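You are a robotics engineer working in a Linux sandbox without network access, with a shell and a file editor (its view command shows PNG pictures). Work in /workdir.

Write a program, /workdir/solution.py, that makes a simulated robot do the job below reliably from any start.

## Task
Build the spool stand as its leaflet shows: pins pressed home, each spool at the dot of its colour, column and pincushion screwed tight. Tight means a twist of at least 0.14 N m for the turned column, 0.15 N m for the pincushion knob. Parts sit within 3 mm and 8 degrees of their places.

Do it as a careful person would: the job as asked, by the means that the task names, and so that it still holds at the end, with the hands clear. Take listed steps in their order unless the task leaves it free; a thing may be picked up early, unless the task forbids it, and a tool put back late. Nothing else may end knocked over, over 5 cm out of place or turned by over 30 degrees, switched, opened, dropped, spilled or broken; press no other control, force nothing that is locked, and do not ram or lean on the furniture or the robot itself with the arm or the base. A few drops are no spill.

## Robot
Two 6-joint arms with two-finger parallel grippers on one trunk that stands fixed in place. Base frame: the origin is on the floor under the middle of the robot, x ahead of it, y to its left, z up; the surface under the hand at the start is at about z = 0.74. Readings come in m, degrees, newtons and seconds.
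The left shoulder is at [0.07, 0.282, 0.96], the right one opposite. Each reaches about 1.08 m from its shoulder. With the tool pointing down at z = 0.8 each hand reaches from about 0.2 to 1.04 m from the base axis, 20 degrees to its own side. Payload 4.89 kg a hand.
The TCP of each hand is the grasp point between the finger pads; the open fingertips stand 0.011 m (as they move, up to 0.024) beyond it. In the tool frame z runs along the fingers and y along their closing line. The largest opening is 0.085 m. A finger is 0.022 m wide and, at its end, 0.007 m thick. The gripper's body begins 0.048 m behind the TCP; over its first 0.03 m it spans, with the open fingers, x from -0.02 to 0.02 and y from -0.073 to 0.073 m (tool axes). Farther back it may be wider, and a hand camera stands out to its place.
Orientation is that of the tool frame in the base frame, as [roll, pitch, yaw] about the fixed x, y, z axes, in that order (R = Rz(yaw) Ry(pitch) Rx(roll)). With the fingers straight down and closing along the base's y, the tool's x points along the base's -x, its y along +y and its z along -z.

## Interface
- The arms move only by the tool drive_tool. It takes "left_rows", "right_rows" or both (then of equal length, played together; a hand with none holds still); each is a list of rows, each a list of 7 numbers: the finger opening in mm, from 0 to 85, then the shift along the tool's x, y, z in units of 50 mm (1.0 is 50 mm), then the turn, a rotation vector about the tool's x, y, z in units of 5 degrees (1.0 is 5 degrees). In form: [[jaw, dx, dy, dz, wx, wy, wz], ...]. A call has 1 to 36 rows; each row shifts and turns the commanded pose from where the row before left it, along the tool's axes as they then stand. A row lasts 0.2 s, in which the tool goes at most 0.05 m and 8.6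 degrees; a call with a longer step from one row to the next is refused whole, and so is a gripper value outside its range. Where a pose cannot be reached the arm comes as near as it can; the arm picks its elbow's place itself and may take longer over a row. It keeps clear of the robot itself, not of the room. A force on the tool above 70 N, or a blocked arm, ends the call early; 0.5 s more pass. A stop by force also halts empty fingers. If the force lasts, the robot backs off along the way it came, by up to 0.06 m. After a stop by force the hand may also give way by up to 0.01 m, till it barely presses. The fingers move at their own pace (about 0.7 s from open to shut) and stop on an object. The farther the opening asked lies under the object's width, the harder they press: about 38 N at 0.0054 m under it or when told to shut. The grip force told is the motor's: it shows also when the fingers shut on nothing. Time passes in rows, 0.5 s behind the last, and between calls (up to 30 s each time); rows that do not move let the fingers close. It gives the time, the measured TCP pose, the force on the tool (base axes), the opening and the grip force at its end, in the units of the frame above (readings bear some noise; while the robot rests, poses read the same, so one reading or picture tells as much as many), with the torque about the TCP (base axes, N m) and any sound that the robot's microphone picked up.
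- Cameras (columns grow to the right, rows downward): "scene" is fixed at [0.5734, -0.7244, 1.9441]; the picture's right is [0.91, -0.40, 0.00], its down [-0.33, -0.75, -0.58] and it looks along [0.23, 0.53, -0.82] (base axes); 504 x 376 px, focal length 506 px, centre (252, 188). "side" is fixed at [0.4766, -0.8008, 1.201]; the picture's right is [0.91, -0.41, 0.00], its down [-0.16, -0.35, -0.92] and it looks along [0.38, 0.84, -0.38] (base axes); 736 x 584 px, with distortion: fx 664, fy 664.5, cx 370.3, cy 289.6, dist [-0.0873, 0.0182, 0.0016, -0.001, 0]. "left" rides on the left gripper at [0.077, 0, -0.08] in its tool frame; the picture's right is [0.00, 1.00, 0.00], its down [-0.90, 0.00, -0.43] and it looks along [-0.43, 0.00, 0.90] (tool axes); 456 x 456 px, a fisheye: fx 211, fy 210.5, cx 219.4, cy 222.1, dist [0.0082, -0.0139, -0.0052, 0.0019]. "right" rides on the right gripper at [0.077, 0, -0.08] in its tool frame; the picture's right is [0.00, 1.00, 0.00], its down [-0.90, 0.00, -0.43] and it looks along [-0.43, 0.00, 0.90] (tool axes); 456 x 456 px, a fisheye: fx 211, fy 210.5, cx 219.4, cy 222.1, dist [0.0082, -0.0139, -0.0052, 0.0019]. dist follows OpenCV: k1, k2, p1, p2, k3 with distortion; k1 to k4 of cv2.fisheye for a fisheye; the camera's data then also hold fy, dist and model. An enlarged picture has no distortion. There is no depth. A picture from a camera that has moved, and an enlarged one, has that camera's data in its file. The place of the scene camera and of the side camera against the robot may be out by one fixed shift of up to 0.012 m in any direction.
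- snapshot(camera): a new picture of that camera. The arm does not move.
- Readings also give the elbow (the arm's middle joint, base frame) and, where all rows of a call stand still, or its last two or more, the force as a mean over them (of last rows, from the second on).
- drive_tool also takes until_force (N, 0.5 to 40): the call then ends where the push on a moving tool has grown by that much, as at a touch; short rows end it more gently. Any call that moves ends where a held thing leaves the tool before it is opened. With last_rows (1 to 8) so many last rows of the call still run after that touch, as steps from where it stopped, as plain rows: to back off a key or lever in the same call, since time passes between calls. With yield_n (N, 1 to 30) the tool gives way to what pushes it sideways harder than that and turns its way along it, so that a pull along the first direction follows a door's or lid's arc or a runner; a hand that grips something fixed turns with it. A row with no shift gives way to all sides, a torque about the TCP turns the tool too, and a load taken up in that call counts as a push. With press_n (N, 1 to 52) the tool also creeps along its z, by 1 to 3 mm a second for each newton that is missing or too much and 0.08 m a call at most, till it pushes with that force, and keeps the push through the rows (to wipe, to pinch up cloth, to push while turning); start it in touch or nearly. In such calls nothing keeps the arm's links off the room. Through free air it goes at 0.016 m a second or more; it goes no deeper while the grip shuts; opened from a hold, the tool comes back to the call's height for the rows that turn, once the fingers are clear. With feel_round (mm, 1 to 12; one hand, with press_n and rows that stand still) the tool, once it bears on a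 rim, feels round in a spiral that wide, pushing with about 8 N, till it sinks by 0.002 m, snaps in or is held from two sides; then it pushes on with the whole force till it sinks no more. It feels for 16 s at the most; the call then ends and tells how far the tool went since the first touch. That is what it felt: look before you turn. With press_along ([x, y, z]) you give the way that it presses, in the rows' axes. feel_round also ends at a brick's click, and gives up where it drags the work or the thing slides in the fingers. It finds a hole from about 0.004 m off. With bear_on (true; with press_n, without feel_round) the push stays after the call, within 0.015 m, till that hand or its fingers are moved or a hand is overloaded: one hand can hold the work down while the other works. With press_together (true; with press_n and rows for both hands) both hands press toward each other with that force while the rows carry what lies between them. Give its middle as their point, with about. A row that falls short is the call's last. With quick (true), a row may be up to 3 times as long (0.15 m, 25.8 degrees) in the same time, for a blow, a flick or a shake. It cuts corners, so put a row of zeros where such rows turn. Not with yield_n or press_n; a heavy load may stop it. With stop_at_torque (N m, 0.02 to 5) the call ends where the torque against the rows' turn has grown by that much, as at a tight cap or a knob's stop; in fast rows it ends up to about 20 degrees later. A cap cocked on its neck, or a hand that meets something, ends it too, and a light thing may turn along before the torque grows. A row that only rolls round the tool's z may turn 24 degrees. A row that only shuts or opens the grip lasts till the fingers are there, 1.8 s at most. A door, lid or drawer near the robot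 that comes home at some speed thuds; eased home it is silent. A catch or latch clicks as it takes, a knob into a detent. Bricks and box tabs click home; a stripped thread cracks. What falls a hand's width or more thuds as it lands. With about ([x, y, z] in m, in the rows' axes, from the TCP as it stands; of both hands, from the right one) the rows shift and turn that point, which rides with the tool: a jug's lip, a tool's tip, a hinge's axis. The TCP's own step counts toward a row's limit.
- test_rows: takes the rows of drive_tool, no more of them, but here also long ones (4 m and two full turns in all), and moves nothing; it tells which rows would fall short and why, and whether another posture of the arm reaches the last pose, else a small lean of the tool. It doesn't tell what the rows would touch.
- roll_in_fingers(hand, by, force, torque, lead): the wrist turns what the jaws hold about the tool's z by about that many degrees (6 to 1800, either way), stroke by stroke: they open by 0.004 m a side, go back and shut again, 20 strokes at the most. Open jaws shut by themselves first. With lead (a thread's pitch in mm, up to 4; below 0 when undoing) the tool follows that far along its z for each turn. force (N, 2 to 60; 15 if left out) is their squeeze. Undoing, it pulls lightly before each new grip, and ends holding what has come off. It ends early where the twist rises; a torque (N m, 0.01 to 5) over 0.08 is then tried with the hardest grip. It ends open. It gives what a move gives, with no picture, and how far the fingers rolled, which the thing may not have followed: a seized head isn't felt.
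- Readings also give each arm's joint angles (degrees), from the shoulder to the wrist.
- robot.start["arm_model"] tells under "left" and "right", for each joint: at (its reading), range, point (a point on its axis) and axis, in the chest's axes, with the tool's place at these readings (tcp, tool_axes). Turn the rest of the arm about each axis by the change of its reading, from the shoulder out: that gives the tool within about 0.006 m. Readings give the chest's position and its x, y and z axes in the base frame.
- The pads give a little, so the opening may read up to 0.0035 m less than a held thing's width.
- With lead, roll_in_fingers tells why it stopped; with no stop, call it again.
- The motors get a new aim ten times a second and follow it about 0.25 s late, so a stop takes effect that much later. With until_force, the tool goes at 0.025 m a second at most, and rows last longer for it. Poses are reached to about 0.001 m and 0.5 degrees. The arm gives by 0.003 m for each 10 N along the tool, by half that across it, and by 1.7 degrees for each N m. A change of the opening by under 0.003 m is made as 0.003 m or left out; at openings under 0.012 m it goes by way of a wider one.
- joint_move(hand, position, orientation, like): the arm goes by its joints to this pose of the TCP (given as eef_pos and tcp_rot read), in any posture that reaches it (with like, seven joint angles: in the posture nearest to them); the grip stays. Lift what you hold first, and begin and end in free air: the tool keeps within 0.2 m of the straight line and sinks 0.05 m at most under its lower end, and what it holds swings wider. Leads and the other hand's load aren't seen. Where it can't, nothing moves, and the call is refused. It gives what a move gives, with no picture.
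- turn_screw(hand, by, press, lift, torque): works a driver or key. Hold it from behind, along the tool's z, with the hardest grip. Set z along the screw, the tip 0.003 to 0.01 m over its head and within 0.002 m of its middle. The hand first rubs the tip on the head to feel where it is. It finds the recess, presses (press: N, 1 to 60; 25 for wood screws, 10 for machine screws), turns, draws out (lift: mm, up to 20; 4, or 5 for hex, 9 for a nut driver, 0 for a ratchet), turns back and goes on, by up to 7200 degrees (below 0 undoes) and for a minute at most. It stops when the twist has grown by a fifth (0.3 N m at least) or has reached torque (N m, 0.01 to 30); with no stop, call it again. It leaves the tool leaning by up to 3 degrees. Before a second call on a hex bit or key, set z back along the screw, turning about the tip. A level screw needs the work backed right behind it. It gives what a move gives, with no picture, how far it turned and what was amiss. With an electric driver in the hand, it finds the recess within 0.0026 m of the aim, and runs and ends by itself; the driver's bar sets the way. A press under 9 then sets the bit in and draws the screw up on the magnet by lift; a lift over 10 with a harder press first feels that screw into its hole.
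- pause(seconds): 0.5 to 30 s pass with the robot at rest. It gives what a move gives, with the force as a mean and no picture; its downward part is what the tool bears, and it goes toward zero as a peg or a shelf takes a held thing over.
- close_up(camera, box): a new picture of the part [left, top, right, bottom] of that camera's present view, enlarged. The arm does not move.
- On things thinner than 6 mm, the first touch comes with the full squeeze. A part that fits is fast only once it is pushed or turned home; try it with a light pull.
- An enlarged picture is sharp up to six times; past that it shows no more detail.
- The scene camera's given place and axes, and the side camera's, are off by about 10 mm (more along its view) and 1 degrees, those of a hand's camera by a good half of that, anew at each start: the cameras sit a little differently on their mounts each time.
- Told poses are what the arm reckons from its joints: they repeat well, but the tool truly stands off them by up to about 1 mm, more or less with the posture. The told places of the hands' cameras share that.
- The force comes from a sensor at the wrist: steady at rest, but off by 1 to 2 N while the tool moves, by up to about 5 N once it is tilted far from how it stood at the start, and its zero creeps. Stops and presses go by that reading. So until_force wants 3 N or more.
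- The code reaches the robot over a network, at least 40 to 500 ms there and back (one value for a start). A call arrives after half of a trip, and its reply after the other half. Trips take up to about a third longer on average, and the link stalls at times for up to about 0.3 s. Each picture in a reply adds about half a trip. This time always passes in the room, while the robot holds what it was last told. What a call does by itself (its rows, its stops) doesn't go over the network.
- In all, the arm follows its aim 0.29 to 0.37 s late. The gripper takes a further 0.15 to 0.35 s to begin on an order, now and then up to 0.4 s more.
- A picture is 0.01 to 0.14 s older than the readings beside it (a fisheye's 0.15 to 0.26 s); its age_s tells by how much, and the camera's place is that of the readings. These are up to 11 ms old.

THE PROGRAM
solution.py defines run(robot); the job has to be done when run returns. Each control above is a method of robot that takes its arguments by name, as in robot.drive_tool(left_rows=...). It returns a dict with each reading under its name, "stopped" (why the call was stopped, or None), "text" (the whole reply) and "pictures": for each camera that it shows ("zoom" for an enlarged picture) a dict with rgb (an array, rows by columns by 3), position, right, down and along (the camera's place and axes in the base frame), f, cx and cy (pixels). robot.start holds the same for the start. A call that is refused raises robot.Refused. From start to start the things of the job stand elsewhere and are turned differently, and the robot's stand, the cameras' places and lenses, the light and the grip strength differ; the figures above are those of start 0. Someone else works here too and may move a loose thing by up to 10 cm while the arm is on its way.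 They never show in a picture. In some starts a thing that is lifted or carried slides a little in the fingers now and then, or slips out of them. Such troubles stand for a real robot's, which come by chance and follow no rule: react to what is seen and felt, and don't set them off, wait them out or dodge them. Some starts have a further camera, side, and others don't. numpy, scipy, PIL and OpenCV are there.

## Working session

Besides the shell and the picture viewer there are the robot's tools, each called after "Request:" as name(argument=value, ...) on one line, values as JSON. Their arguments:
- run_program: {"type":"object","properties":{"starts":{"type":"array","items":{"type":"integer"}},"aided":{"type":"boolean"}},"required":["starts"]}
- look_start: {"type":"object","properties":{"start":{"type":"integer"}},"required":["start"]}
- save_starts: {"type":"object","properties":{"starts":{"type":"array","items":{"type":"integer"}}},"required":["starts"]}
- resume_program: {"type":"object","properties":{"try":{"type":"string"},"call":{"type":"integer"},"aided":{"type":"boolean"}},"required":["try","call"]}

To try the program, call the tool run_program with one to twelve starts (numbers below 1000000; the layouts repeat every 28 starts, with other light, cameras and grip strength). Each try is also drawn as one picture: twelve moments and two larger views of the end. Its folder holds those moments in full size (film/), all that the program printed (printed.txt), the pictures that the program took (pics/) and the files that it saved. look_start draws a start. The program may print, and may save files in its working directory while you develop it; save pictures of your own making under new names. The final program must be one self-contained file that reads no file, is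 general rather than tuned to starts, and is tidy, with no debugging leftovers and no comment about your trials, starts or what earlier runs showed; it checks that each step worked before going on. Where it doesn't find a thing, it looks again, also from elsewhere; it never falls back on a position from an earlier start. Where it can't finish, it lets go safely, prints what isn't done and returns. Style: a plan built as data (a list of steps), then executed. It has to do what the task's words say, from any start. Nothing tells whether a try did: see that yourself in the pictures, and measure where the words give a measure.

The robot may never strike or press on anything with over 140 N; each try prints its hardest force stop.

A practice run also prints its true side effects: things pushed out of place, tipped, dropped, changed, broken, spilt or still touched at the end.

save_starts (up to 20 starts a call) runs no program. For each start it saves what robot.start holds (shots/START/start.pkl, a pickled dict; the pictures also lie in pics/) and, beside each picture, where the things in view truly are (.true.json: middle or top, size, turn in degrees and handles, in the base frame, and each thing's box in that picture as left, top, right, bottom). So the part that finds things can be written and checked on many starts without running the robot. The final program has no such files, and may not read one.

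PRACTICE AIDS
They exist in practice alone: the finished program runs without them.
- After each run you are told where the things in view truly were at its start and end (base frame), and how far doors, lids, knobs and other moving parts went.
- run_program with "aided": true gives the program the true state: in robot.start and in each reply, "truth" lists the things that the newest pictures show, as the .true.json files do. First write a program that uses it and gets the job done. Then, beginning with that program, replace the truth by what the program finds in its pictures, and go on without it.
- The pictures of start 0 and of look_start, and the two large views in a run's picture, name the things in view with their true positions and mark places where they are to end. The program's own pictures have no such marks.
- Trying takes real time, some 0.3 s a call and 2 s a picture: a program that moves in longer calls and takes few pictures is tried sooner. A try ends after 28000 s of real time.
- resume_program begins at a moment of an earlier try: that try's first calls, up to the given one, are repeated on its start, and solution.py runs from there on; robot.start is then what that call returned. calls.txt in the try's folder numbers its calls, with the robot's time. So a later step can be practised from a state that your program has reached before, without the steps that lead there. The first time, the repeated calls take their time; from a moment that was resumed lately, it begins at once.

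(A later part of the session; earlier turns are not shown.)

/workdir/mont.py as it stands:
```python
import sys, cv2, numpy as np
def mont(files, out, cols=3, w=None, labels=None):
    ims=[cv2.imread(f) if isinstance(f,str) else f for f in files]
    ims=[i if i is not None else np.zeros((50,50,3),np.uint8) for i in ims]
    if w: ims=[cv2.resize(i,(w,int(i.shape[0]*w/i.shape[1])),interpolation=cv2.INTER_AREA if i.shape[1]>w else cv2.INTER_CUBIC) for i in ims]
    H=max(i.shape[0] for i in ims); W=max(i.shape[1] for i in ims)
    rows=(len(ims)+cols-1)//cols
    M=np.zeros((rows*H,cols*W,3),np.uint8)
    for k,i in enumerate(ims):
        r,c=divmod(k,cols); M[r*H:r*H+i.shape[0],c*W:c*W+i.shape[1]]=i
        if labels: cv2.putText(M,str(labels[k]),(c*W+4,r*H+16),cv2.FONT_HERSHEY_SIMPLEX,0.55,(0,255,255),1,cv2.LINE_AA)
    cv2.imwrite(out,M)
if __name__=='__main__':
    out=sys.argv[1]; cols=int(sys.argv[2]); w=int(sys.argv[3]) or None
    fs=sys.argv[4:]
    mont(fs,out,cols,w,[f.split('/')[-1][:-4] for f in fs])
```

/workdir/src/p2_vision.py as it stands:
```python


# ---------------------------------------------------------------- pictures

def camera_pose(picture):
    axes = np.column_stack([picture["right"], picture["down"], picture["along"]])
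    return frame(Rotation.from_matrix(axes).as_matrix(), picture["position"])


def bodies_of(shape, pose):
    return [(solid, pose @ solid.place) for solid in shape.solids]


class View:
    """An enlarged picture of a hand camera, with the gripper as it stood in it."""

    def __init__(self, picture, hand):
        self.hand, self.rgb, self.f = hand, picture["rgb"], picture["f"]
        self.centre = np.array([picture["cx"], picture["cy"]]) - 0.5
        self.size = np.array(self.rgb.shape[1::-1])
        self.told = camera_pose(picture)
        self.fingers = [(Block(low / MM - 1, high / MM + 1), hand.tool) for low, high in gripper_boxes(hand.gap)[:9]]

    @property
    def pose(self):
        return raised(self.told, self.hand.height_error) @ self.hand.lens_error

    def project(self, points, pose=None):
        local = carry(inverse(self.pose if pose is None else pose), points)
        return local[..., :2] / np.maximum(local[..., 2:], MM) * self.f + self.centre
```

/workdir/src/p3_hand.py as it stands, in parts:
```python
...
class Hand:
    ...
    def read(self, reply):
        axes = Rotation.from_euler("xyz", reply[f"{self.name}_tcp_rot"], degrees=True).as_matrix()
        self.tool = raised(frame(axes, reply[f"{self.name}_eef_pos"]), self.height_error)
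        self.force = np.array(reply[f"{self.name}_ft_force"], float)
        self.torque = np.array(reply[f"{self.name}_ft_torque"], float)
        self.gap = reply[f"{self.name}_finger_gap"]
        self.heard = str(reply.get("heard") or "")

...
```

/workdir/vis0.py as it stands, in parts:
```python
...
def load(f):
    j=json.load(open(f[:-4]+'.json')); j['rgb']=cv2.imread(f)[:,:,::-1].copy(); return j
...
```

Request:
run_program(starts=[100,101,102,103,104,105,106,107,108,109,110,111], aided=true)

```text
start 100: the program ran to its end; ended at 16 s after 20 calls; force stops 0; side effects: none; picture: runs/009_start100/film.png
truly, at the start (base frame, m): spool stand base middle [0.85, 0.04, 0.758], turned -90.0 degrees; red quilting spool middle [0.793, -0.265, 0.765], turned 179.0 degrees; yellow quilting spool middle [0.775, -0.137, 0.765], turned -148.0 degrees; green quilting spool middle [0.726, -0.329, 0.765], turned -130.0 degrees; blue quilting spool middle [0.953, -0.166, 0.765], turned 177.0 degrees; pink quilting spool middle [0.651, -0.137, 0.765], turned -14.0 degrees; bobbin deck middle [1.09, 0.238, 0.753], turned 153.0 degrees; steel thimble middle [0.863, -0.27, 0.751], turned 157.0 degrees; full bobbin middle [0.981, -0.275, 0.746], turned -171.0 degrees; full bobbin middle [0.834, -0.342, 0.746], turned 97.0 degrees; turned column middle [0.889, 0.199, 0.756], turned 170.0 degrees; pincushion knob middle [0.87, -0.094, 0.759], turned 31.0 degrees; brass spool pin middle [0.86, 0.408, 0.781], turned 159.0 degrees; brass spool pin middle [0.845, 0.371, 0.781], turned 159.0 degrees; brass spool pin middle [0.831, 0.333, 0.781], turned 159.0 degrees; brass spool pin middle [0.816, 0.296, 0.781], turned 159.0 degrees
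truly, at the end (base frame, m): spool stand base middle [0.85, 0.04, 0.758], turned -90.0 degrees; red quilting spool middle [0.793, -0.265, 0.765], turned 179.0 degrees; yellow quilting spool middle [0.775, -0.137, 0.765], turned -148.0 degrees; green quilting spool middle [0.726, -0.329, 0.765], turned -130.0 degrees; blue quilting spool middle [0.953, -0.166, 0.765], turned 177.0 degrees; pink quilting spool middle [0.651, -0.137, 0.765], turned -14.0 degrees; bobbin deck middle [1.09, 0.238, 0.753], turned 153.0 degrees; steel thimble middle [0.863, -0.27, 0.751], turned 157.0 degrees; full bobbin middle [0.981, -0.275, 0.746], turned -171.0 degrees; full bobbin middle [0.834, -0.342, 0.746], turned 97.0 degrees; turned column middle [0.889, 0.199, 0.756], turned 170.0 degrees; pincushion knob middle [0.87, -0.094, 0.759], turned 31.0 degrees; brass spool pin middle [0.86, 0.408, 0.781], turned 159.0 degrees; brass spool pin middle [0.845, 0.371, 0.781], turned 159.0 degrees; brass spool pin middle [0.831, 0.333, 0.781], turned 159.0 degrees; brass spool pin middle [0.816, 0.296, 0.781], turned 159.0 degrees
[592, 663, 528, 914, 980, 869, 1112, 1170, 1082, 592, 663, 528, 914, 980, 869, 1112, 1170, 1082]

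start 101: the program ran to its end; ended at 15 s after 20 calls; force stops 0; side effects: none; picture: runs/009_start101/film.png
truly, at the start (base frame, m): spool stand base middle [0.772, 0.01, 0.758], turned 158.0 degrees; red quilting spool middle [0.853, -0.234, 0.765], turned 109.0 degrees; yellow quilting spool middle [0.713, -0.21, 0.765], turned -100.0 degrees; green quilting spool middle [0.856, -0.43, 0.765], turned -179.0 degrees; blue quilting spool middle [0.937, -0.076, 0.765], turned 174.0 degrees; pink quilting spool middle [0.786, -0.174, 0.765], turned 158.0 degrees; bobbin deck middle [0.88, 0.327, 0.753], turned -95.0 degrees; steel thimble middle [0.765, -0.301, 0.751], turned 39.0 degrees; full bobbin middle [0.96, -0.139, 0.746], turned 126.0 degrees; full bobbin middle [0.867, -0.137, 0.746], turned -156.0 degrees; turned column middle [1.024, 0.223, 0.756], turned 18.0 degrees; pincushion knob middle [0.931, -0.256, 0.759], turned 158.0 degrees; brass spool pin middle [0.732, 0.314, 0.781], turned 154.0 degrees; brass spool pin middle [0.714, 0.278, 0.781], turned 154.0 degrees; brass spool pin middle [0.696, 0.242, 0.781], turned 154.0 degrees; brass spool pin middle [0.679, 0.206, 0.781], turned 154.0 degrees
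truly, at the end (base frame, m): spool stand base middle [0.772, 0.01, 0.758], turned 158.0 degrees; red quilting spool middle [0.853, -0.234, 0.765], turned 109.0 degrees; yellow quilting spool middle [0.713, -0.21, 0.765], turned -100.0 degrees; green quilting spool middle [0.856, -0.43, 0.765], turned -179.0 degrees; blue quilting spool middle [0.937, -0.076, 0.765], turned 174.0 degrees; pink quilting spool middle [0.786, -0.174, 0.765], turned 158.0 degrees; bobbin deck middle [0.88, 0.327, 0.753], turned -95.0 degrees; steel thimble middle [0.765, -0.301, 0.751], turned 39.0 degrees; full bobbin middle [0.96, -0.139, 0.746], turned 126.0 degrees; full bobbin middle [0.867, -0.137, 0.746], turned -156.0 degrees; turned column middle [1.024, 0.223, 0.756], turned 18.0 degrees; pincushion knob middle [0.931, -0.256, 0.759], turned 158.0 degrees; brass spool pin middle [0.732, 0.314, 0.781], turned 154.0 degrees; brass spool pin middle [0.714, 0.278, 0.781], turned 154.0 degrees; brass spool pin middle [0.696, 0.242, 0.781], turned 154.0 degrees; brass spool pin middle [0.679, 0.206, 0.781], turned 154.0 degrees
[595, 664, 536, 926, 992, 879, 1125, 1172, 1093, 594, 670, 531, 916, 979, 867, 1125, 1170, 1080]

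start 102: the program ran to its end; ended at 7 s after 20 calls; force stops 0; side effects: none; picture: runs/009_start102/film.png
truly, at the start (base frame, m): spool stand base middle [0.702, 0.06, 0.758], turned 111.0 degrees; red quilting spool middle [0.93, -0.25, 0.765], turned -101.0 degrees; yellow quilting spool middle [0.82, -0.103, 0.765], turned 87.0 degrees; green quilting spool middle [0.798, -0.386, 0.765], turned -91.0 degrees; blue quilting spool middle [0.978, -0.082, 0.765], turned 57.0 degrees; pink quilting spool middle [0.69, -0.198, 0.765], turned 145.0 degrees; bobbin deck middle [0.996, 0.372, 0.753], turned -125.0 degrees; steel thimble middle [0.878, -0.116, 0.751], turned -10.0 degrees; full bobbin middle [0.873, 0.012, 0.746], turned 85.0 degrees; full bobbin middle [0.767, -0.271, 0.746], turned 74.0 degrees; turned column middle [0.959, 0.204, 0.756], turned 16.0 degrees; pincushion knob middle [0.905, -0.401, 0.759], turned -35.0 degrees; brass spool pin middle [0.771, 0.389, 0.781], turned 168.0 degrees; brass spool pin middle [0.763, 0.35, 0.781], turned 168.0 degrees; brass spool pin middle [0.755, 0.311, 0.781], turned 168.0 degrees; brass spool pin middle [0.746, 0.272, 0.781], turned 168.0 degrees
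truly, at the end (base frame, m): spool stand base middle [0.702, 0.06, 0.758], turned 111.0 degrees; red quilting spool middle [0.93, -0.25, 0.765], turned -101.0 degrees; yellow quilting spool middle [0.82, -0.103, 0.765], turned 87.0 degrees; green quilting spool middle [0.798, -0.386, 0.765], turned -91.0 degrees; blue quilting spool middle [0.978, -0.082, 0.765], turned 57.0 degrees; pink quilting spool middle [0.69, -0.198, 0.765], turned 145.0 degrees; bobbin deck middle [0.996, 0.372, 0.753], turned -125.0 degrees; steel thimble middle [0.878, -0.116, 0.751], turned -10.0 degrees; full bobbin middle [0.873, 0.012, 0.746], turned 85.0 degrees; full bobbin middle [0.767, -0.271, 0.746], turned 74.0 degrees; turned column middle [0.959, 0.204, 0.756], turned 16.0 degrees; pincushion knob middle [0.905, -0.401, 0.759], turned -35.0 degrees; brass spool pin middle [0.771, 0.389, 0.781], turned 168.0 degrees; brass spool pin middle [0.763, 0.35, 0.781], turned 168.0 degrees; brass spool pin middle [0.755, 0.311, 0.781], turned 168.0 degrees; brass spool pin middle [0.746, 0.272, 0.781], turned 168.0 degrees
[596, 663, 528, 924, 982, 869, 1127, 1172, 1082, 592, 663, 532, 914, 980, 877, 1125, 1170, 1080]

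start 103: the program ran to its end; ended at 10 s after 20 calls; force stops 0; side effects: none; picture: runs/009_start103/film.png
truly, at the start (base frame, m): spool stand base middle [0.661, 0.164, 0.758], turned -68.0 degrees; red quilting spool middle [0.901, -0.23, 0.765], turned -41.0 degrees; yellow quilting spool middle [0.705, -0.011, 0.765], turned -175.0 degrees; green quilting spool middle [0.791, -0.237, 0.765], turned 166.0 degrees; blue quilting spool middle [0.794, -0.044, 0.765], turned 62.0 degrees; pink quilting spool middle [0.664, -0.092, 0.765], turned -152.0 degrees; bobbin deck middle [0.912, 0.469, 0.753], turned -112.0 degrees; steel thimble middle [0.885, -0.297, 0.751], turned 120.0 degrees; full bobbin middle [0.954, 0.079, 0.746], turned -121.0 degrees; full bobbin middle [0.849, -0.203, 0.746], turned -156.0 degrees; turned column middle [0.927, 0.194, 0.756], turned -67.0 degrees; pincushion knob middle [1.028, -0.319, 0.759], turned 96.0 degrees; brass spool pin middle [0.728, 0.482, 0.781], turned -157.0 degrees; brass spool pin middle [0.743, 0.445, 0.781], turned -157.0 degrees; brass spool pin middle [0.759, 0.408, 0.781], turned -157.0 degrees; brass spool pin middle [0.774, 0.371, 0.781], turned -157.0 degrees
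truly, at the end (base frame, m): spool stand base middle [0.661, 0.164, 0.758], turned -68.0 degrees; red quilting spool middle [0.901, -0.23, 0.765], turned -41.0 degrees; yellow quilting spool middle [0.705, -0.011, 0.765], turned -175.0 degrees; green quilting spool middle [0.791, -0.237, 0.765], turned 166.0 degrees; blue quilting spool middle [0.794, -0.044, 0.765], turned 62.0 degrees; pink quilting spool middle [0.664, -0.092, 0.765], turned -152.0 degrees; bobbin deck middle [0.912, 0.469, 0.753], turned -112.0 degrees; steel thimble middle [0.885, -0.297, 0.751], turned 120.0 degrees; full bobbin middle [0.954, 0.079, 0.746], turned -121.0 degrees; full bobbin middle [0.849, -0.203, 0.746], turned -156.0 degrees; turned column middle [0.927, 0.194, 0.756], turned -67.0 degrees; pincushion knob middle [1.028, -0.319, 0.759], turned 96.0 degrees; brass spool pin middle [0.728, 0.482, 0.781], turned -157.0 degrees; brass spool pin middle [0.743, 0.445, 0.781], turned -157.0 degrees; brass spool pin middle [0.759, 0.408, 0.781], turned -157.0 degrees; brass spool pin middle [0.774, 0.371, 0.781], turned -157.0 degrees
[595, 664, 528, 926, 992, 879, 1110, 1170, 1079, 594, 665, 535, 926, 982, 869, 1110, 1172, 1082]

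start 104: the program ran to its end; ended at 6 s after 20 calls; force stops 0; side effects: none; picture: runs/009_start104/film.png
truly, at the start (base frame, m): spool stand base middle [0.811, 0.177, 0.758], turned 8.0 degrees; red quilting spool middle [0.753, -0.065, 0.765], turned 147.0 degrees; yellow quilting spool middle [0.88, -0.009, 0.765], turned -71.0 degrees; green quilting spool middle [0.811, -0.193, 0.765], turned 150.0 degrees; blue quilting spool middle [0.74, 0.037, 0.765], turned 165.0 degrees; pink quilting spool middle [0.916, -0.153, 0.765], turned -125.0 degrees; bobbin deck middle [1.018, 0.359, 0.753], turned -115.0 degrees; steel thimble middle [0.864, -0.211, 0.751], turned -105.0 degrees; full bobbin middle [0.862, -0.075, 0.746], turned -156.0 degrees; full bobbin middle [0.955, 0.037, 0.746], turned 25.0 degrees; turned column middle [0.869, 0.306, 0.816], turned 176.0 degrees; pincushion knob middle [0.674, -0.155, 0.759], turned 120.0 degrees; brass spool pin middle [0.802, 0.476, 0.781], turned -176.0 degrees; brass spool pin middle [0.805, 0.436, 0.781], turned -176.0 degrees; brass spool pin middle [0.808, 0.396, 0.781], turned -176.0 degrees; brass spool pin middle [0.81, 0.356, 0.781], turned -176.0 degrees
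truly, at the end (base frame, m): spool stand base middle [0.811, 0.177, 0.758], turned 8.0 degrees; red quilting spool middle [0.753, -0.065, 0.765], turned 147.0 degrees; yellow quilting spool middle [0.88, -0.009, 0.765], turned -71.0 degrees; green quilting spool middle [0.811, -0.193, 0.765], turned 150.0 degrees; blue quilting spool middle [0.74, 0.037, 0.765], turned 165.0 degrees; pink quilting spool middle [0.916, -0.153, 0.765], turned -125.0 degrees; bobbin deck middle [1.018, 0.359, 0.753], turned -115.0 degrees; steel thimble middle [0.864, -0.211, 0.751], turned -105.0 degrees; full bobbin middle [0.862, -0.075, 0.746], turned -156.0 degrees; full bobbin middle [0.955, 0.037, 0.746], turned 25.0 degrees; turned column middle [0.869, 0.306, 0.816], turned 176.0 degrees; pincushion knob middle [0.674, -0.155, 0.759], turned 120.0 degrees; brass spool pin middle [0.802, 0.476, 0.781], turned -176.0 degrees; brass spool pin middle [0.805, 0.436, 0.781], turned -176.0 degrees; brass spool pin middle [0.808, 0.396, 0.781], turned -176.0 degrees; brass spool pin middle [0.81, 0.356, 0.781], turned -176.0 degrees
[595, 664, 538, 914, 992, 879, 1124, 1170, 1079, 594, 665, 539, 916, 992, 870, 1110, 1188, 1082]

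start 105: the program ran to its end; ended at 6 s after 20 calls; force stops 0; side effects: none; picture: runs/009_start105/film.png
truly, at the start (base frame, m): spool stand base middle [0.85, 0.03, 0.758], turned -85.0 degrees; red quilting spool middle [0.693, -0.195, 0.765], turned -138.0 degrees; yellow quilting spool middle [0.686, 0.001, 0.765], turned 167.0 degrees; green quilting spool middle [0.727, -0.331, 0.765], turned 141.0 degrees; blue quilting spool middle [0.891, -0.159, 0.765], turned -17.0 degrees; pink quilting spool middle [0.832, -0.224, 0.765], turned -57.0 degrees; bobbin deck middle [0.902, 0.345, 0.753], turned -114.0 degrees; steel thimble middle [0.634, 0.039, 0.751], turned -42.0 degrees; full bobbin middle [0.82, -0.137, 0.746], turned -82.0 degrees; full bobbin middle [0.754, -0.117, 0.746], turned -159.0 degrees; turned column middle [0.847, 0.165, 0.756], turned 0.0 degrees; pincushion knob middle [0.99, 0.128, 0.759], turned -12.0 degrees; brass spool pin middle [0.703, 0.369, 0.781], turned 157.0 degrees; brass spool pin middle [0.688, 0.332, 0.781], turned 157.0 degrees; brass spool pin middle [0.673, 0.295, 0.781], turned 157.0 degrees; brass spool pin middle [0.657, 0.258, 0.781], turned 157.0 degrees
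truly, at the end (base frame, m): spool stand base middle [0.85, 0.03, 0.758], turned -85.0 degrees; red quilting spool middle [0.693, -0.195, 0.765], turned -138.0 degrees; yellow quilting spool middle [0.686, 0.001, 0.765], turned 167.0 degrees; green quilting spool middle [0.727, -0.331, 0.765], turned 141.0 degrees; blue quilting spool middle [0.891, -0.159, 0.765], turned -17.0 degrees; pink quilting spool middle [0.832, -0.224, 0.765], turned -57.0 degrees; bobbin deck middle [0.902, 0.345, 0.753], turned -114.0 degrees; steel thimble middle [0.634, 0.039, 0.751], turned -42.0 degrees; full bobbin middle [0.82, -0.137, 0.746], turned -82.0 degrees; full bobbin middle [0.754, -0.117, 0.746], turned -159.0 degrees; turned column middle [0.847, 0.165, 0.756], turned 0.0 degrees; pincushion knob middle [0.99, 0.128, 0.759], turned -12.0 degrees; brass spool pin middle [0.703, 0.369, 0.781], turned 157.0 degrees; brass spool pin middle [0.688, 0.332, 0.781], turned 157.0 degrees; brass spool pin middle [0.673, 0.295, 0.781], turned 157.0 degrees; brass spool pin middle [0.657, 0.258, 0.781], turned 157.0 degrees
[598, 664, 531, 926, 982, 877, 1125, 1186, 1080, 596, 672, 537, 916, 982, 870, 1124, 1170, 1080]

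start 106: the program ran to its end; ended at 8 s after 20 calls; force stops 0; side effects: none; picture: runs/009_start106/film.png
truly, at the start (base frame, m): spool stand base middle [0.796, 0.052, 0.758], turned -1.0 degrees; red quilting spool middle [0.936, -0.316, 0.765], turned 45.0 degrees; yellow quilting spool middle [0.754, -0.117, 0.765], turned -68.0 degrees; green quilting spool middle [0.822, -0.242, 0.765], turned -173.0 degrees; blue quilting spool middle [0.861, -0.094, 0.765], turned 44.0 degrees; pink quilting spool middle [0.705, -0.191, 0.765], turned -20.0 degrees; bobbin deck middle [0.939, 0.332, 0.753], turned 97.0 degrees; steel thimble middle [0.777, -0.172, 0.751], turned -167.0 degrees; full bobbin middle [1.017, -0.249, 0.746], turned 49.0 degrees; full bobbin middle [0.9, -0.242, 0.746], turned 21.0 degrees; turned column middle [1.025, 0.176, 0.756], turned -50.0 degrees; pincushion knob middle [0.957, 0.02, 0.759], turned 135.0 degrees; brass spool pin middle [0.729, 0.391, 0.781], turned -159.0 degrees; brass spool pin middle [0.743, 0.353, 0.781], turned -159.0 degrees; brass spool pin middle [0.757, 0.316, 0.781], turned -159.0 degrees; brass spool pin middle [0.771, 0.278, 0.781], turned -159.0 degrees
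truly, at the end (base frame, m): spool stand base middle [0.796, 0.052, 0.758], turned -1.0 degrees; red quilting spool middle [0.936, -0.316, 0.765], turned 45.0 degrees; yellow quilting spool middle [0.754, -0.117, 0.765], turned -68.0 degrees; green quilting spool middle [0.822, -0.242, 0.765], turned -173.0 degrees; blue quilting spool middle [0.861, -0.094, 0.765], turned 44.0 degrees; pink quilting spool middle [0.705, -0.191, 0.765], turned -20.0 degrees; bobbin deck middle [0.939, 0.332, 0.753], turned 97.0 degrees; steel thimble middle [0.777, -0.172, 0.751], turned -167.0 degrees; full bobbin middle [1.017, -0.249, 0.746], turned 49.0 degrees; full bobbin middle [0.9, -0.242, 0.746], turned 21.0 degrees; turned column middle [1.025, 0.176, 0.756], turned -50.0 degrees; pincushion knob middle [0.957, 0.02, 0.759], turned 135.0 degrees; brass spool pin middle [0.729, 0.391, 0.781], turned -159.0 degrees; brass spool pin middle [0.743, 0.353, 0.781], turned -159.0 degrees; brass spool pin middle [0.757, 0.316, 0.781], turned -159.0 degrees; brass spool pin middle [0.771, 0.278, 0.781], turned -159.0 degrees
[599, 672, 538, 926, 994, 870, 1110, 1172, 1079, 594, 667, 534, 916, 982, 871, 1124, 1170, 1080]

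start 107: the program ran to its end; ended at 6 s after 20 calls; force stops 0; side effects: none; picture: runs/009_start107/film.png
truly, at the start (base frame, m): spool stand base middle [0.878, 0.049, 0.758], turned -69.0 degrees; red quilting spool middle [0.935, -0.234, 0.765], turned -75.0 degrees; yellow quilting spool middle [0.713, 0.019, 0.765], turned 66.0 degrees; green quilting spool middle [0.74, -0.332, 0.765], turned 131.0 degrees; blue quilting spool middle [0.9, -0.159, 0.765], turned -32.0 degrees; pink quilting spool middle [0.988, -0.104, 0.765], turned -153.0 degrees; bobbin deck middle [1.108, 0.347, 0.753], turned 180.0 degrees; steel thimble middle [0.717, -0.102, 0.751], turned -99.0 degrees; full bobbin middle [0.821, -0.42, 0.746], turned 133.0 degrees; full bobbin middle [0.725, -0.151, 0.746], turned -159.0 degrees; turned column middle [1.091, 0.157, 0.756], turned -37.0 degrees; pincushion knob middle [0.842, -0.283, 0.759], turned -81.0 degrees; brass spool pin middle [0.922, 0.384, 0.781], turned 175.0 degrees; brass spool pin middle [0.919, 0.344, 0.781], turned 175.0 degrees; brass spool pin middle [0.916, 0.304, 0.781], turned 175.0 degrees; brass spool pin middle [0.912, 0.264, 0.781], turned 175.0 degrees
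truly, at the end (base frame, m): spool stand base middle [0.878, 0.049, 0.758], turned -69.0 degrees; red quilting spool middle [0.935, -0.234, 0.765], turned -75.0 degrees; yellow quilting spool middle [0.713, 0.019, 0.765], turned 66.0 degrees; green quilting spool middle [0.74, -0.332, 0.765], turned 131.0 degrees; blue quilting spool middle [0.9, -0.159, 0.765], turned -32.0 degrees; pink quilting spool middle [0.988, -0.104, 0.765], turned -153.0 degrees; bobbin deck middle [1.108, 0.347, 0.753], turned 180.0 degrees; steel thimble middle [0.717, -0.102, 0.751], turned -99.0 degrees; full bobbin middle [0.821, -0.42, 0.746], turned 133.0 degrees; full bobbin middle [0.725, -0.151, 0.746], turned -159.0 degrees; turned column middle [1.091, 0.157, 0.756], turned -37.0 degrees; pincushion knob middle [0.842, -0.283, 0.759], turned -81.0 degrees; brass spool pin middle [0.922, 0.384, 0.781], turned 175.0 degrees; brass spool pin middle [0.919, 0.344, 0.781], turned 175.0 degrees; brass spool pin middle [0.916, 0.304, 0.781], turned 175.0 degrees; brass spool pin middle [0.912, 0.264, 0.781], turned 175.0 degrees
[601, 670, 531, 926, 982, 877, 1127, 1186, 1079, 596, 663, 528, 926, 979, 867, 1129, 1188, 1080]

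start 108: the program ran to its end; ended at 8 s after 20 calls; force stops 0; side effects: none; picture: runs/009_start108/film.png
truly, at the start (base frame, m): spool stand base middle [0.717, 0.0, 0.758], turned 34.0 degrees; red quilting spool middle [0.923, -0.337, 0.765], turned 164.0 degrees; yellow quilting spool middle [0.879, -0.11, 0.765], turned 170.0 degrees; green quilting spool middle [0.867, -0.376, 0.765], turned 160.0 degrees; blue quilting spool middle [0.825, -0.168, 0.765], turned 169.0 degrees; pink quilting spool middle [0.784, -0.299, 0.765], turned -87.0 degrees; bobbin deck middle [0.968, 0.339, 0.753], turned -161.0 degrees; steel thimble middle [0.926, 0.038, 0.751], turned -92.0 degrees; full bobbin middle [0.624, -0.298, 0.746], turned -94.0 degrees; full bobbin middle [0.642, -0.186, 0.746], turned 82.0 degrees; turned column middle [0.918, 0.172, 0.756], turned 121.0 degrees; pincushion knob middle [1.057, -0.423, 0.759], turned 92.0 degrees; brass spool pin middle [0.778, 0.331, 0.781], turned 167.0 degrees; brass spool pin middle [0.769, 0.292, 0.781], turned 167.0 degrees; brass spool pin middle [0.76, 0.253, 0.781], turned 167.0 degrees; brass spool pin middle [0.752, 0.214, 0.781], turned 167.0 degrees
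truly, at the end (base frame, m): spool stand base middle [0.717, 0.0, 0.758], turned 34.0 degrees; red quilting spool middle [0.923, -0.337, 0.765], turned 164.0 degrees; yellow quilting spool middle [0.879, -0.11, 0.765], turned 170.0 degrees; green quilting spool middle [0.867, -0.376, 0.765], turned 160.0 degrees; blue quilting spool middle [0.825, -0.168, 0.765], turned 169.0 degrees; pink quilting spool middle [0.784, -0.299, 0.765], turned -87.0 degrees; bobbin deck middle [0.968, 0.339, 0.753], turned -161.0 degrees; steel thimble middle [0.926, 0.038, 0.751], turned -92.0 degrees; full bobbin middle [0.624, -0.298, 0.746], turned -94.0 degrees; full bobbin middle [0.642, -0.186, 0.746], turned 82.0 degrees; turned column middle [0.918, 0.172, 0.756], turned 121.0 degrees; pincushion knob middle [1.057, -0.423, 0.759], turned 92.0 degrees; brass spool pin middle [0.778, 0.331, 0.781], turned 167.0 degrees; brass spool pin middle [0.769, 0.292, 0.781], turned 167.0 degrees; brass spool pin middle [0.76, 0.253, 0.781], turned 167.0 degrees; brass spool pin middle [0.752, 0.214, 0.781], turned 167.0 degrees
[598, 664, 531, 925, 992, 870, 1125, 1170, 1079, 599, 664, 531, 927, 982, 867, 1127, 1186, 1080]

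start 109: the program ran to its end; ended at 13 s after 20 calls; force stops 0; side effects: none; picture: runs/009_start109/film.png
truly, at the start (base frame, m): spool stand base middle [0.737, -0.005, 0.758], turned 137.0 degrees; red quilting spool middle [0.738, -0.308, 0.765], turned 37.0 degrees; yellow quilting spool middle [0.711, -0.176, 0.765], turned 153.0 degrees; green quilting spool middle [0.802, -0.463, 0.765], turned 89.0 degrees; blue quilting spool middle [0.794, -0.177, 0.765], turned -138.0 degrees; pink quilting spool middle [0.805, -0.248, 0.765], turned -55.0 degrees; bobbin deck middle [0.888, 0.341, 0.753], turned 4.0 degrees; steel thimble middle [0.827, -0.332, 0.751], turned 179.0 degrees; full bobbin middle [0.99, -0.403, 0.746], turned 70.0 degrees; full bobbin middle [0.976, -0.092, 0.746], turned 79.0 degrees; turned column middle [0.975, 0.183, 0.756], turned 3.0 degrees; pincushion knob middle [0.89, -0.437, 0.759], turned 94.0 degrees; brass spool pin middle [0.774, 0.353, 0.781], turned 160.0 degrees; brass spool pin middle [0.76, 0.315, 0.781], turned 160.0 degrees; brass spool pin middle [0.746, 0.278, 0.781], turned 160.0 degrees; brass spool pin middle [0.732, 0.24, 0.781], turned 160.0 degrees
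truly, at the end (base frame, m): spool stand base middle [0.737, -0.005, 0.758], turned 137.0 degrees; red quilting spool middle [0.738, -0.308, 0.765], turned 37.0 degrees; yellow quilting spool middle [0.711, -0.176, 0.765], turned 153.0 degrees; green quilting spool middle [0.802, -0.463, 0.765], turned 89.0 degrees; blue quilting spool middle [0.794, -0.177, 0.765], turned -138.0 degrees; pink quilting spool middle [0.805, -0.248, 0.765], turned -55.0 degrees; bobbin deck middle [0.888, 0.341, 0.753], turned 4.0 degrees; steel thimble middle [0.827, -0.332, 0.751], turned 179.0 degrees; full bobbin middle [0.99, -0.403, 0.746], turned 70.0 degrees; full bobbin middle [0.976, -0.092, 0.746], turned 79.0 degrees; turned column middle [0.975, 0.183, 0.756], turned 3.0 degrees; pincushion knob middle [0.89, -0.437, 0.759], turned 94.0 degrees; brass spool pin middle [0.774, 0.353, 0.781], turned 160.0 degrees; brass spool pin middle [0.76, 0.315, 0.781], turned 160.0 degrees; brass spool pin middle [0.746, 0.278, 0.781], turned 160.0 degrees; brass spool pin middle [0.732, 0.24, 0.781], turned 160.0 degrees
[598, 664, 531, 926, 992, 870, 1125, 1172, 1079, 592, 664, 528, 914, 982, 879, 1125, 1172, 1080]

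start 110: the program ran to its end; ended at 6 s after 20 calls; force stops 0; side effects: none; picture: runs/009_start110/film.png
truly, at the start (base frame, m): spool stand base middle [0.875, 0.023, 0.758], turned -134.0 degrees; red quilting spool middle [0.848, -0.256, 0.765], turned 8.0 degrees; yellow quilting spool middle [0.723, -0.176, 0.765], turned -164.0 degrees; green quilting spool middle [0.716, -0.325, 0.765], turned -96.0 degrees; blue quilting spool middle [0.867, -0.131, 0.765], turned -174.0 degrees; pink quilting spool middle [0.747, -0.241, 0.765], turned 129.0 degrees; bobbin deck middle [0.777, 0.367, 0.753], turned -100.0 degrees; steel thimble middle [0.66, -0.097, 0.751], turned 50.0 degrees; full bobbin middle [0.944, -0.179, 0.746], turned -78.0 degrees; full bobbin middle [0.684, -0.419, 0.746], turned -169.0 degrees; turned column middle [0.859, 0.199, 0.756], turned -132.0 degrees; pincushion knob middle [0.994, -0.349, 0.759], turned 65.0 degrees; brass spool pin middle [0.707, 0.233, 0.781], turned 148.0 degrees; brass spool pin middle [0.686, 0.199, 0.781], turned 148.0 degrees; brass spool pin middle [0.664, 0.166, 0.781], turned 148.0 degrees; brass spool pin middle [0.643, 0.132, 0.781], turned 148.0 degrees
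truly, at the end (base frame, m): spool stand base middle [0.875, 0.023, 0.758], turned -134.0 degrees; red quilting spool middle [0.848, -0.256, 0.765], turned 8.0 degrees; yellow quilting spool middle [0.723, -0.176, 0.765], turned -164.0 degrees; green quilting spool middle [0.716, -0.325, 0.765], turned -96.0 degrees; blue quilting spool middle [0.867, -0.131, 0.765], turned -174.0 degrees; pink quilting spool middle [0.747, -0.241, 0.765], turned 129.0 degrees; bobbin deck middle [0.777, 0.367, 0.753], turned -100.0 degrees; steel thimble middle [0.66, -0.097, 0.751], turned 50.0 degrees; full bobbin middle [0.944, -0.179, 0.746], turned -78.0 degrees; full bobbin middle [0.684, -0.419, 0.746], turned -169.0 degrees; turned column middle [0.859, 0.199, 0.756], turned -132.0 degrees; pincushion knob middle [0.994, -0.349, 0.759], turned 65.0 degrees; brass spool pin middle [0.707, 0.233, 0.781], turned 148.0 degrees; brass spool pin middle [0.686, 0.199, 0.781], turned 148.0 degrees; brass spool pin middle [0.664, 0.166, 0.781], turned 148.0 degrees; brass spool pin middle [0.643, 0.132, 0.781], turned 148.0 degrees
[592, 664, 536, 914, 982, 879, 1125, 1188, 1082, 596, 666, 543, 916, 983, 870, 1124, 1186, 1080]

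start 111: the program ran to its end; ended at 6 s after 20 calls; force stops 0; side effects: none; picture: runs/009_start111/film.png
truly, at the start (base frame, m): spool stand base middle [0.759, 0.046, 0.758], turned -5.0 degrees; red quilting spool middle [0.951, -0.165, 0.765], turned 156.0 degrees; yellow quilting spool middle [0.799, -0.12, 0.765], turned -154.0 degrees; green quilting spool middle [0.721, -0.276, 0.765], turned -96.0 degrees; blue quilting spool middle [0.938, -0.229, 0.765], turned -109.0 degrees; pink quilting spool middle [0.797, -0.262, 0.765], turned -44.0 degrees; bobbin deck middle [1.05, 0.147, 0.753], turned 176.0 degrees; steel thimble middle [0.849, -0.121, 0.751], turned -128.0 degrees; full bobbin middle [0.981, 0.023, 0.746], turned -28.0 degrees; full bobbin middle [0.882, -0.256, 0.746], turned 84.0 degrees; turned column middle [0.928, 0.156, 0.756], turned -32.0 degrees; pincushion knob middle [0.916, -0.333, 0.759], turned 179.0 degrees; brass spool pin middle [0.76, 0.394, 0.781], turned -169.0 degrees; brass spool pin middle [0.768, 0.354, 0.781], turned -169.0 degrees; brass spool pin middle [0.776, 0.315, 0.781], turned -169.0 degrees; brass spool pin middle [0.784, 0.276, 0.781], turned -169.0 degrees
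truly, at the end (base frame, m): spool stand base middle [0.759, 0.046, 0.758], turned -5.0 degrees; red quilting spool middle [0.951, -0.165, 0.765], turned 156.0 degrees; yellow quilting spool middle [0.799, -0.12, 0.765], turned -154.0 degrees; green quilting spool middle [0.721, -0.276, 0.765], turned -96.0 degrees; blue quilting spool middle [0.938, -0.229, 0.765], turned -109.0 degrees; pink quilting spool middle [0.797, -0.262, 0.765], turned -44.0 degrees; bobbin deck middle [1.05, 0.147, 0.753], turned 176.0 degrees; steel thimble middle [0.849, -0.121, 0.751], turned -128.0 degrees; full bobbin middle [0.981, 0.023, 0.746], turned -28.0 degrees; full bobbin middle [0.882, -0.256, 0.746], turned 84.0 degrees; turned column middle [0.928, 0.156, 0.756], turned -32.0 degrees; pincushion knob middle [0.916, -0.333, 0.759], turned 179.0 degrees; brass spool pin middle [0.76, 0.394, 0.781], turned -169.0 degrees; brass spool pin middle [0.768, 0.354, 0.781], turned -169.0 degrees; brass spool pin middle [0.776, 0.315, 0.781], turned -169.0 degrees; brass spool pin middle [0.784, 0.276, 0.781], turned -169.0 degrees
[602, 672, 538, 926, 982, 870, 1124, 1172, 1079, 599, 664, 533, 926, 982, 870, 1110, 1170, 1079]
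```

```bash
cd /workdir && cat > dev.py <<'EOF'
import pickle, glob, sys, time, types, json, importlib, os
import numpy as np, cv2, math
from mont import mont
np.set_printoptions(precision=4, suppress=True, linewidth=170)
def module(parts=('p1_geometry','p2_vision','p3_hand')):
    src=''.join(open(f'src/{p}.py').read() for p in parts)
    m=types.ModuleType('S'); sys.modules['S']=m; exec(compile(src,'all.py','exec'),m.__dict__); open('all.py','w').write(src); return m
def surveys(S):
    for f in sorted(glob.glob('runs/*/survey.pkl')):
        out,truth,mounts=pickle.load(open(f,'rb'))
        hands={n:types.SimpleNamespace(name=n,height_error=0.0,lens_error=np.eye(4)) for n in('left','right')}
        tiles={'left':[],'right':[]}
        for name,tool,gap,told,f_,centre,rgb in out:
            h=hands[name]; h.tool=tool; h.gap=gap
            tiles[name].append((h,dict(rgb=rgb,f=f_,cx=centre[0]+.5,cy=centre[1]+.5,position=told[:3,3],right=told[:3,0],down=told[:3,1],along=told[:3,2])))
        s=int(f.split('/')[1].split('start')[1])
        yield s,tiles
EOF
cat >> src/p2_vision.py <<'EOF'


def stitched(tiles, f=800.0):
    """One picture out of enlarged pictures that were taken from the same place."""
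    windows = np.array([(np.array([[0, 0], tile["rgb"].shape[1::-1]]) - [tile["cx"], tile["cy"]]) / tile["f"]
                        for tile in tiles])
    centre = -windows[:, 0].min(axis=0) * f
    size = tuple(int(value) for value in windows[:, 1].max(axis=0) * f + centre)
    total = 0
    for tile, window in zip(tiles, windows):
        ramps = [np.minimum(np.arange(n), np.arange(n)[::-1]) for n in tile["rgb"].shape[:2]]
        weight = np.outer(*ramps)[..., None].astype(np.float32) * tile["f"] ** 4
        scale = f / tile["f"]
        warp = np.column_stack([np.eye(2) * scale, window[0] * f + centre + (scale - 1) / 2])
        total = total + cv2.warpAffine(np.dstack([tile["rgb"] * weight, weight]), warp, size)
    rgb = (total[..., :3] / np.maximum(total[..., 3:], 1)).round().astype(np.uint8)
    return dict(tiles[0], rgb=rgb, f=f, cx=centre[0], cy=centre[1])
EOF
cat > t_st.py <<'EOF'
from dev import *
S=module(); ims=[]; lab=[]
for s,t in surveys(S):
    for n in t:
        p=S.stitched([x[1] for x in t[n]]); ims.append(p['rgb'][::-1,::-1,::-1].copy()); lab.append(f'{s} {n}')
print(ims[0].shape)
mont(ims[2:18],'tmp/a.png',4,500,lab[2:18])
EOF
python3 t_st.py
```

```text
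(963, 1491, 3)
```

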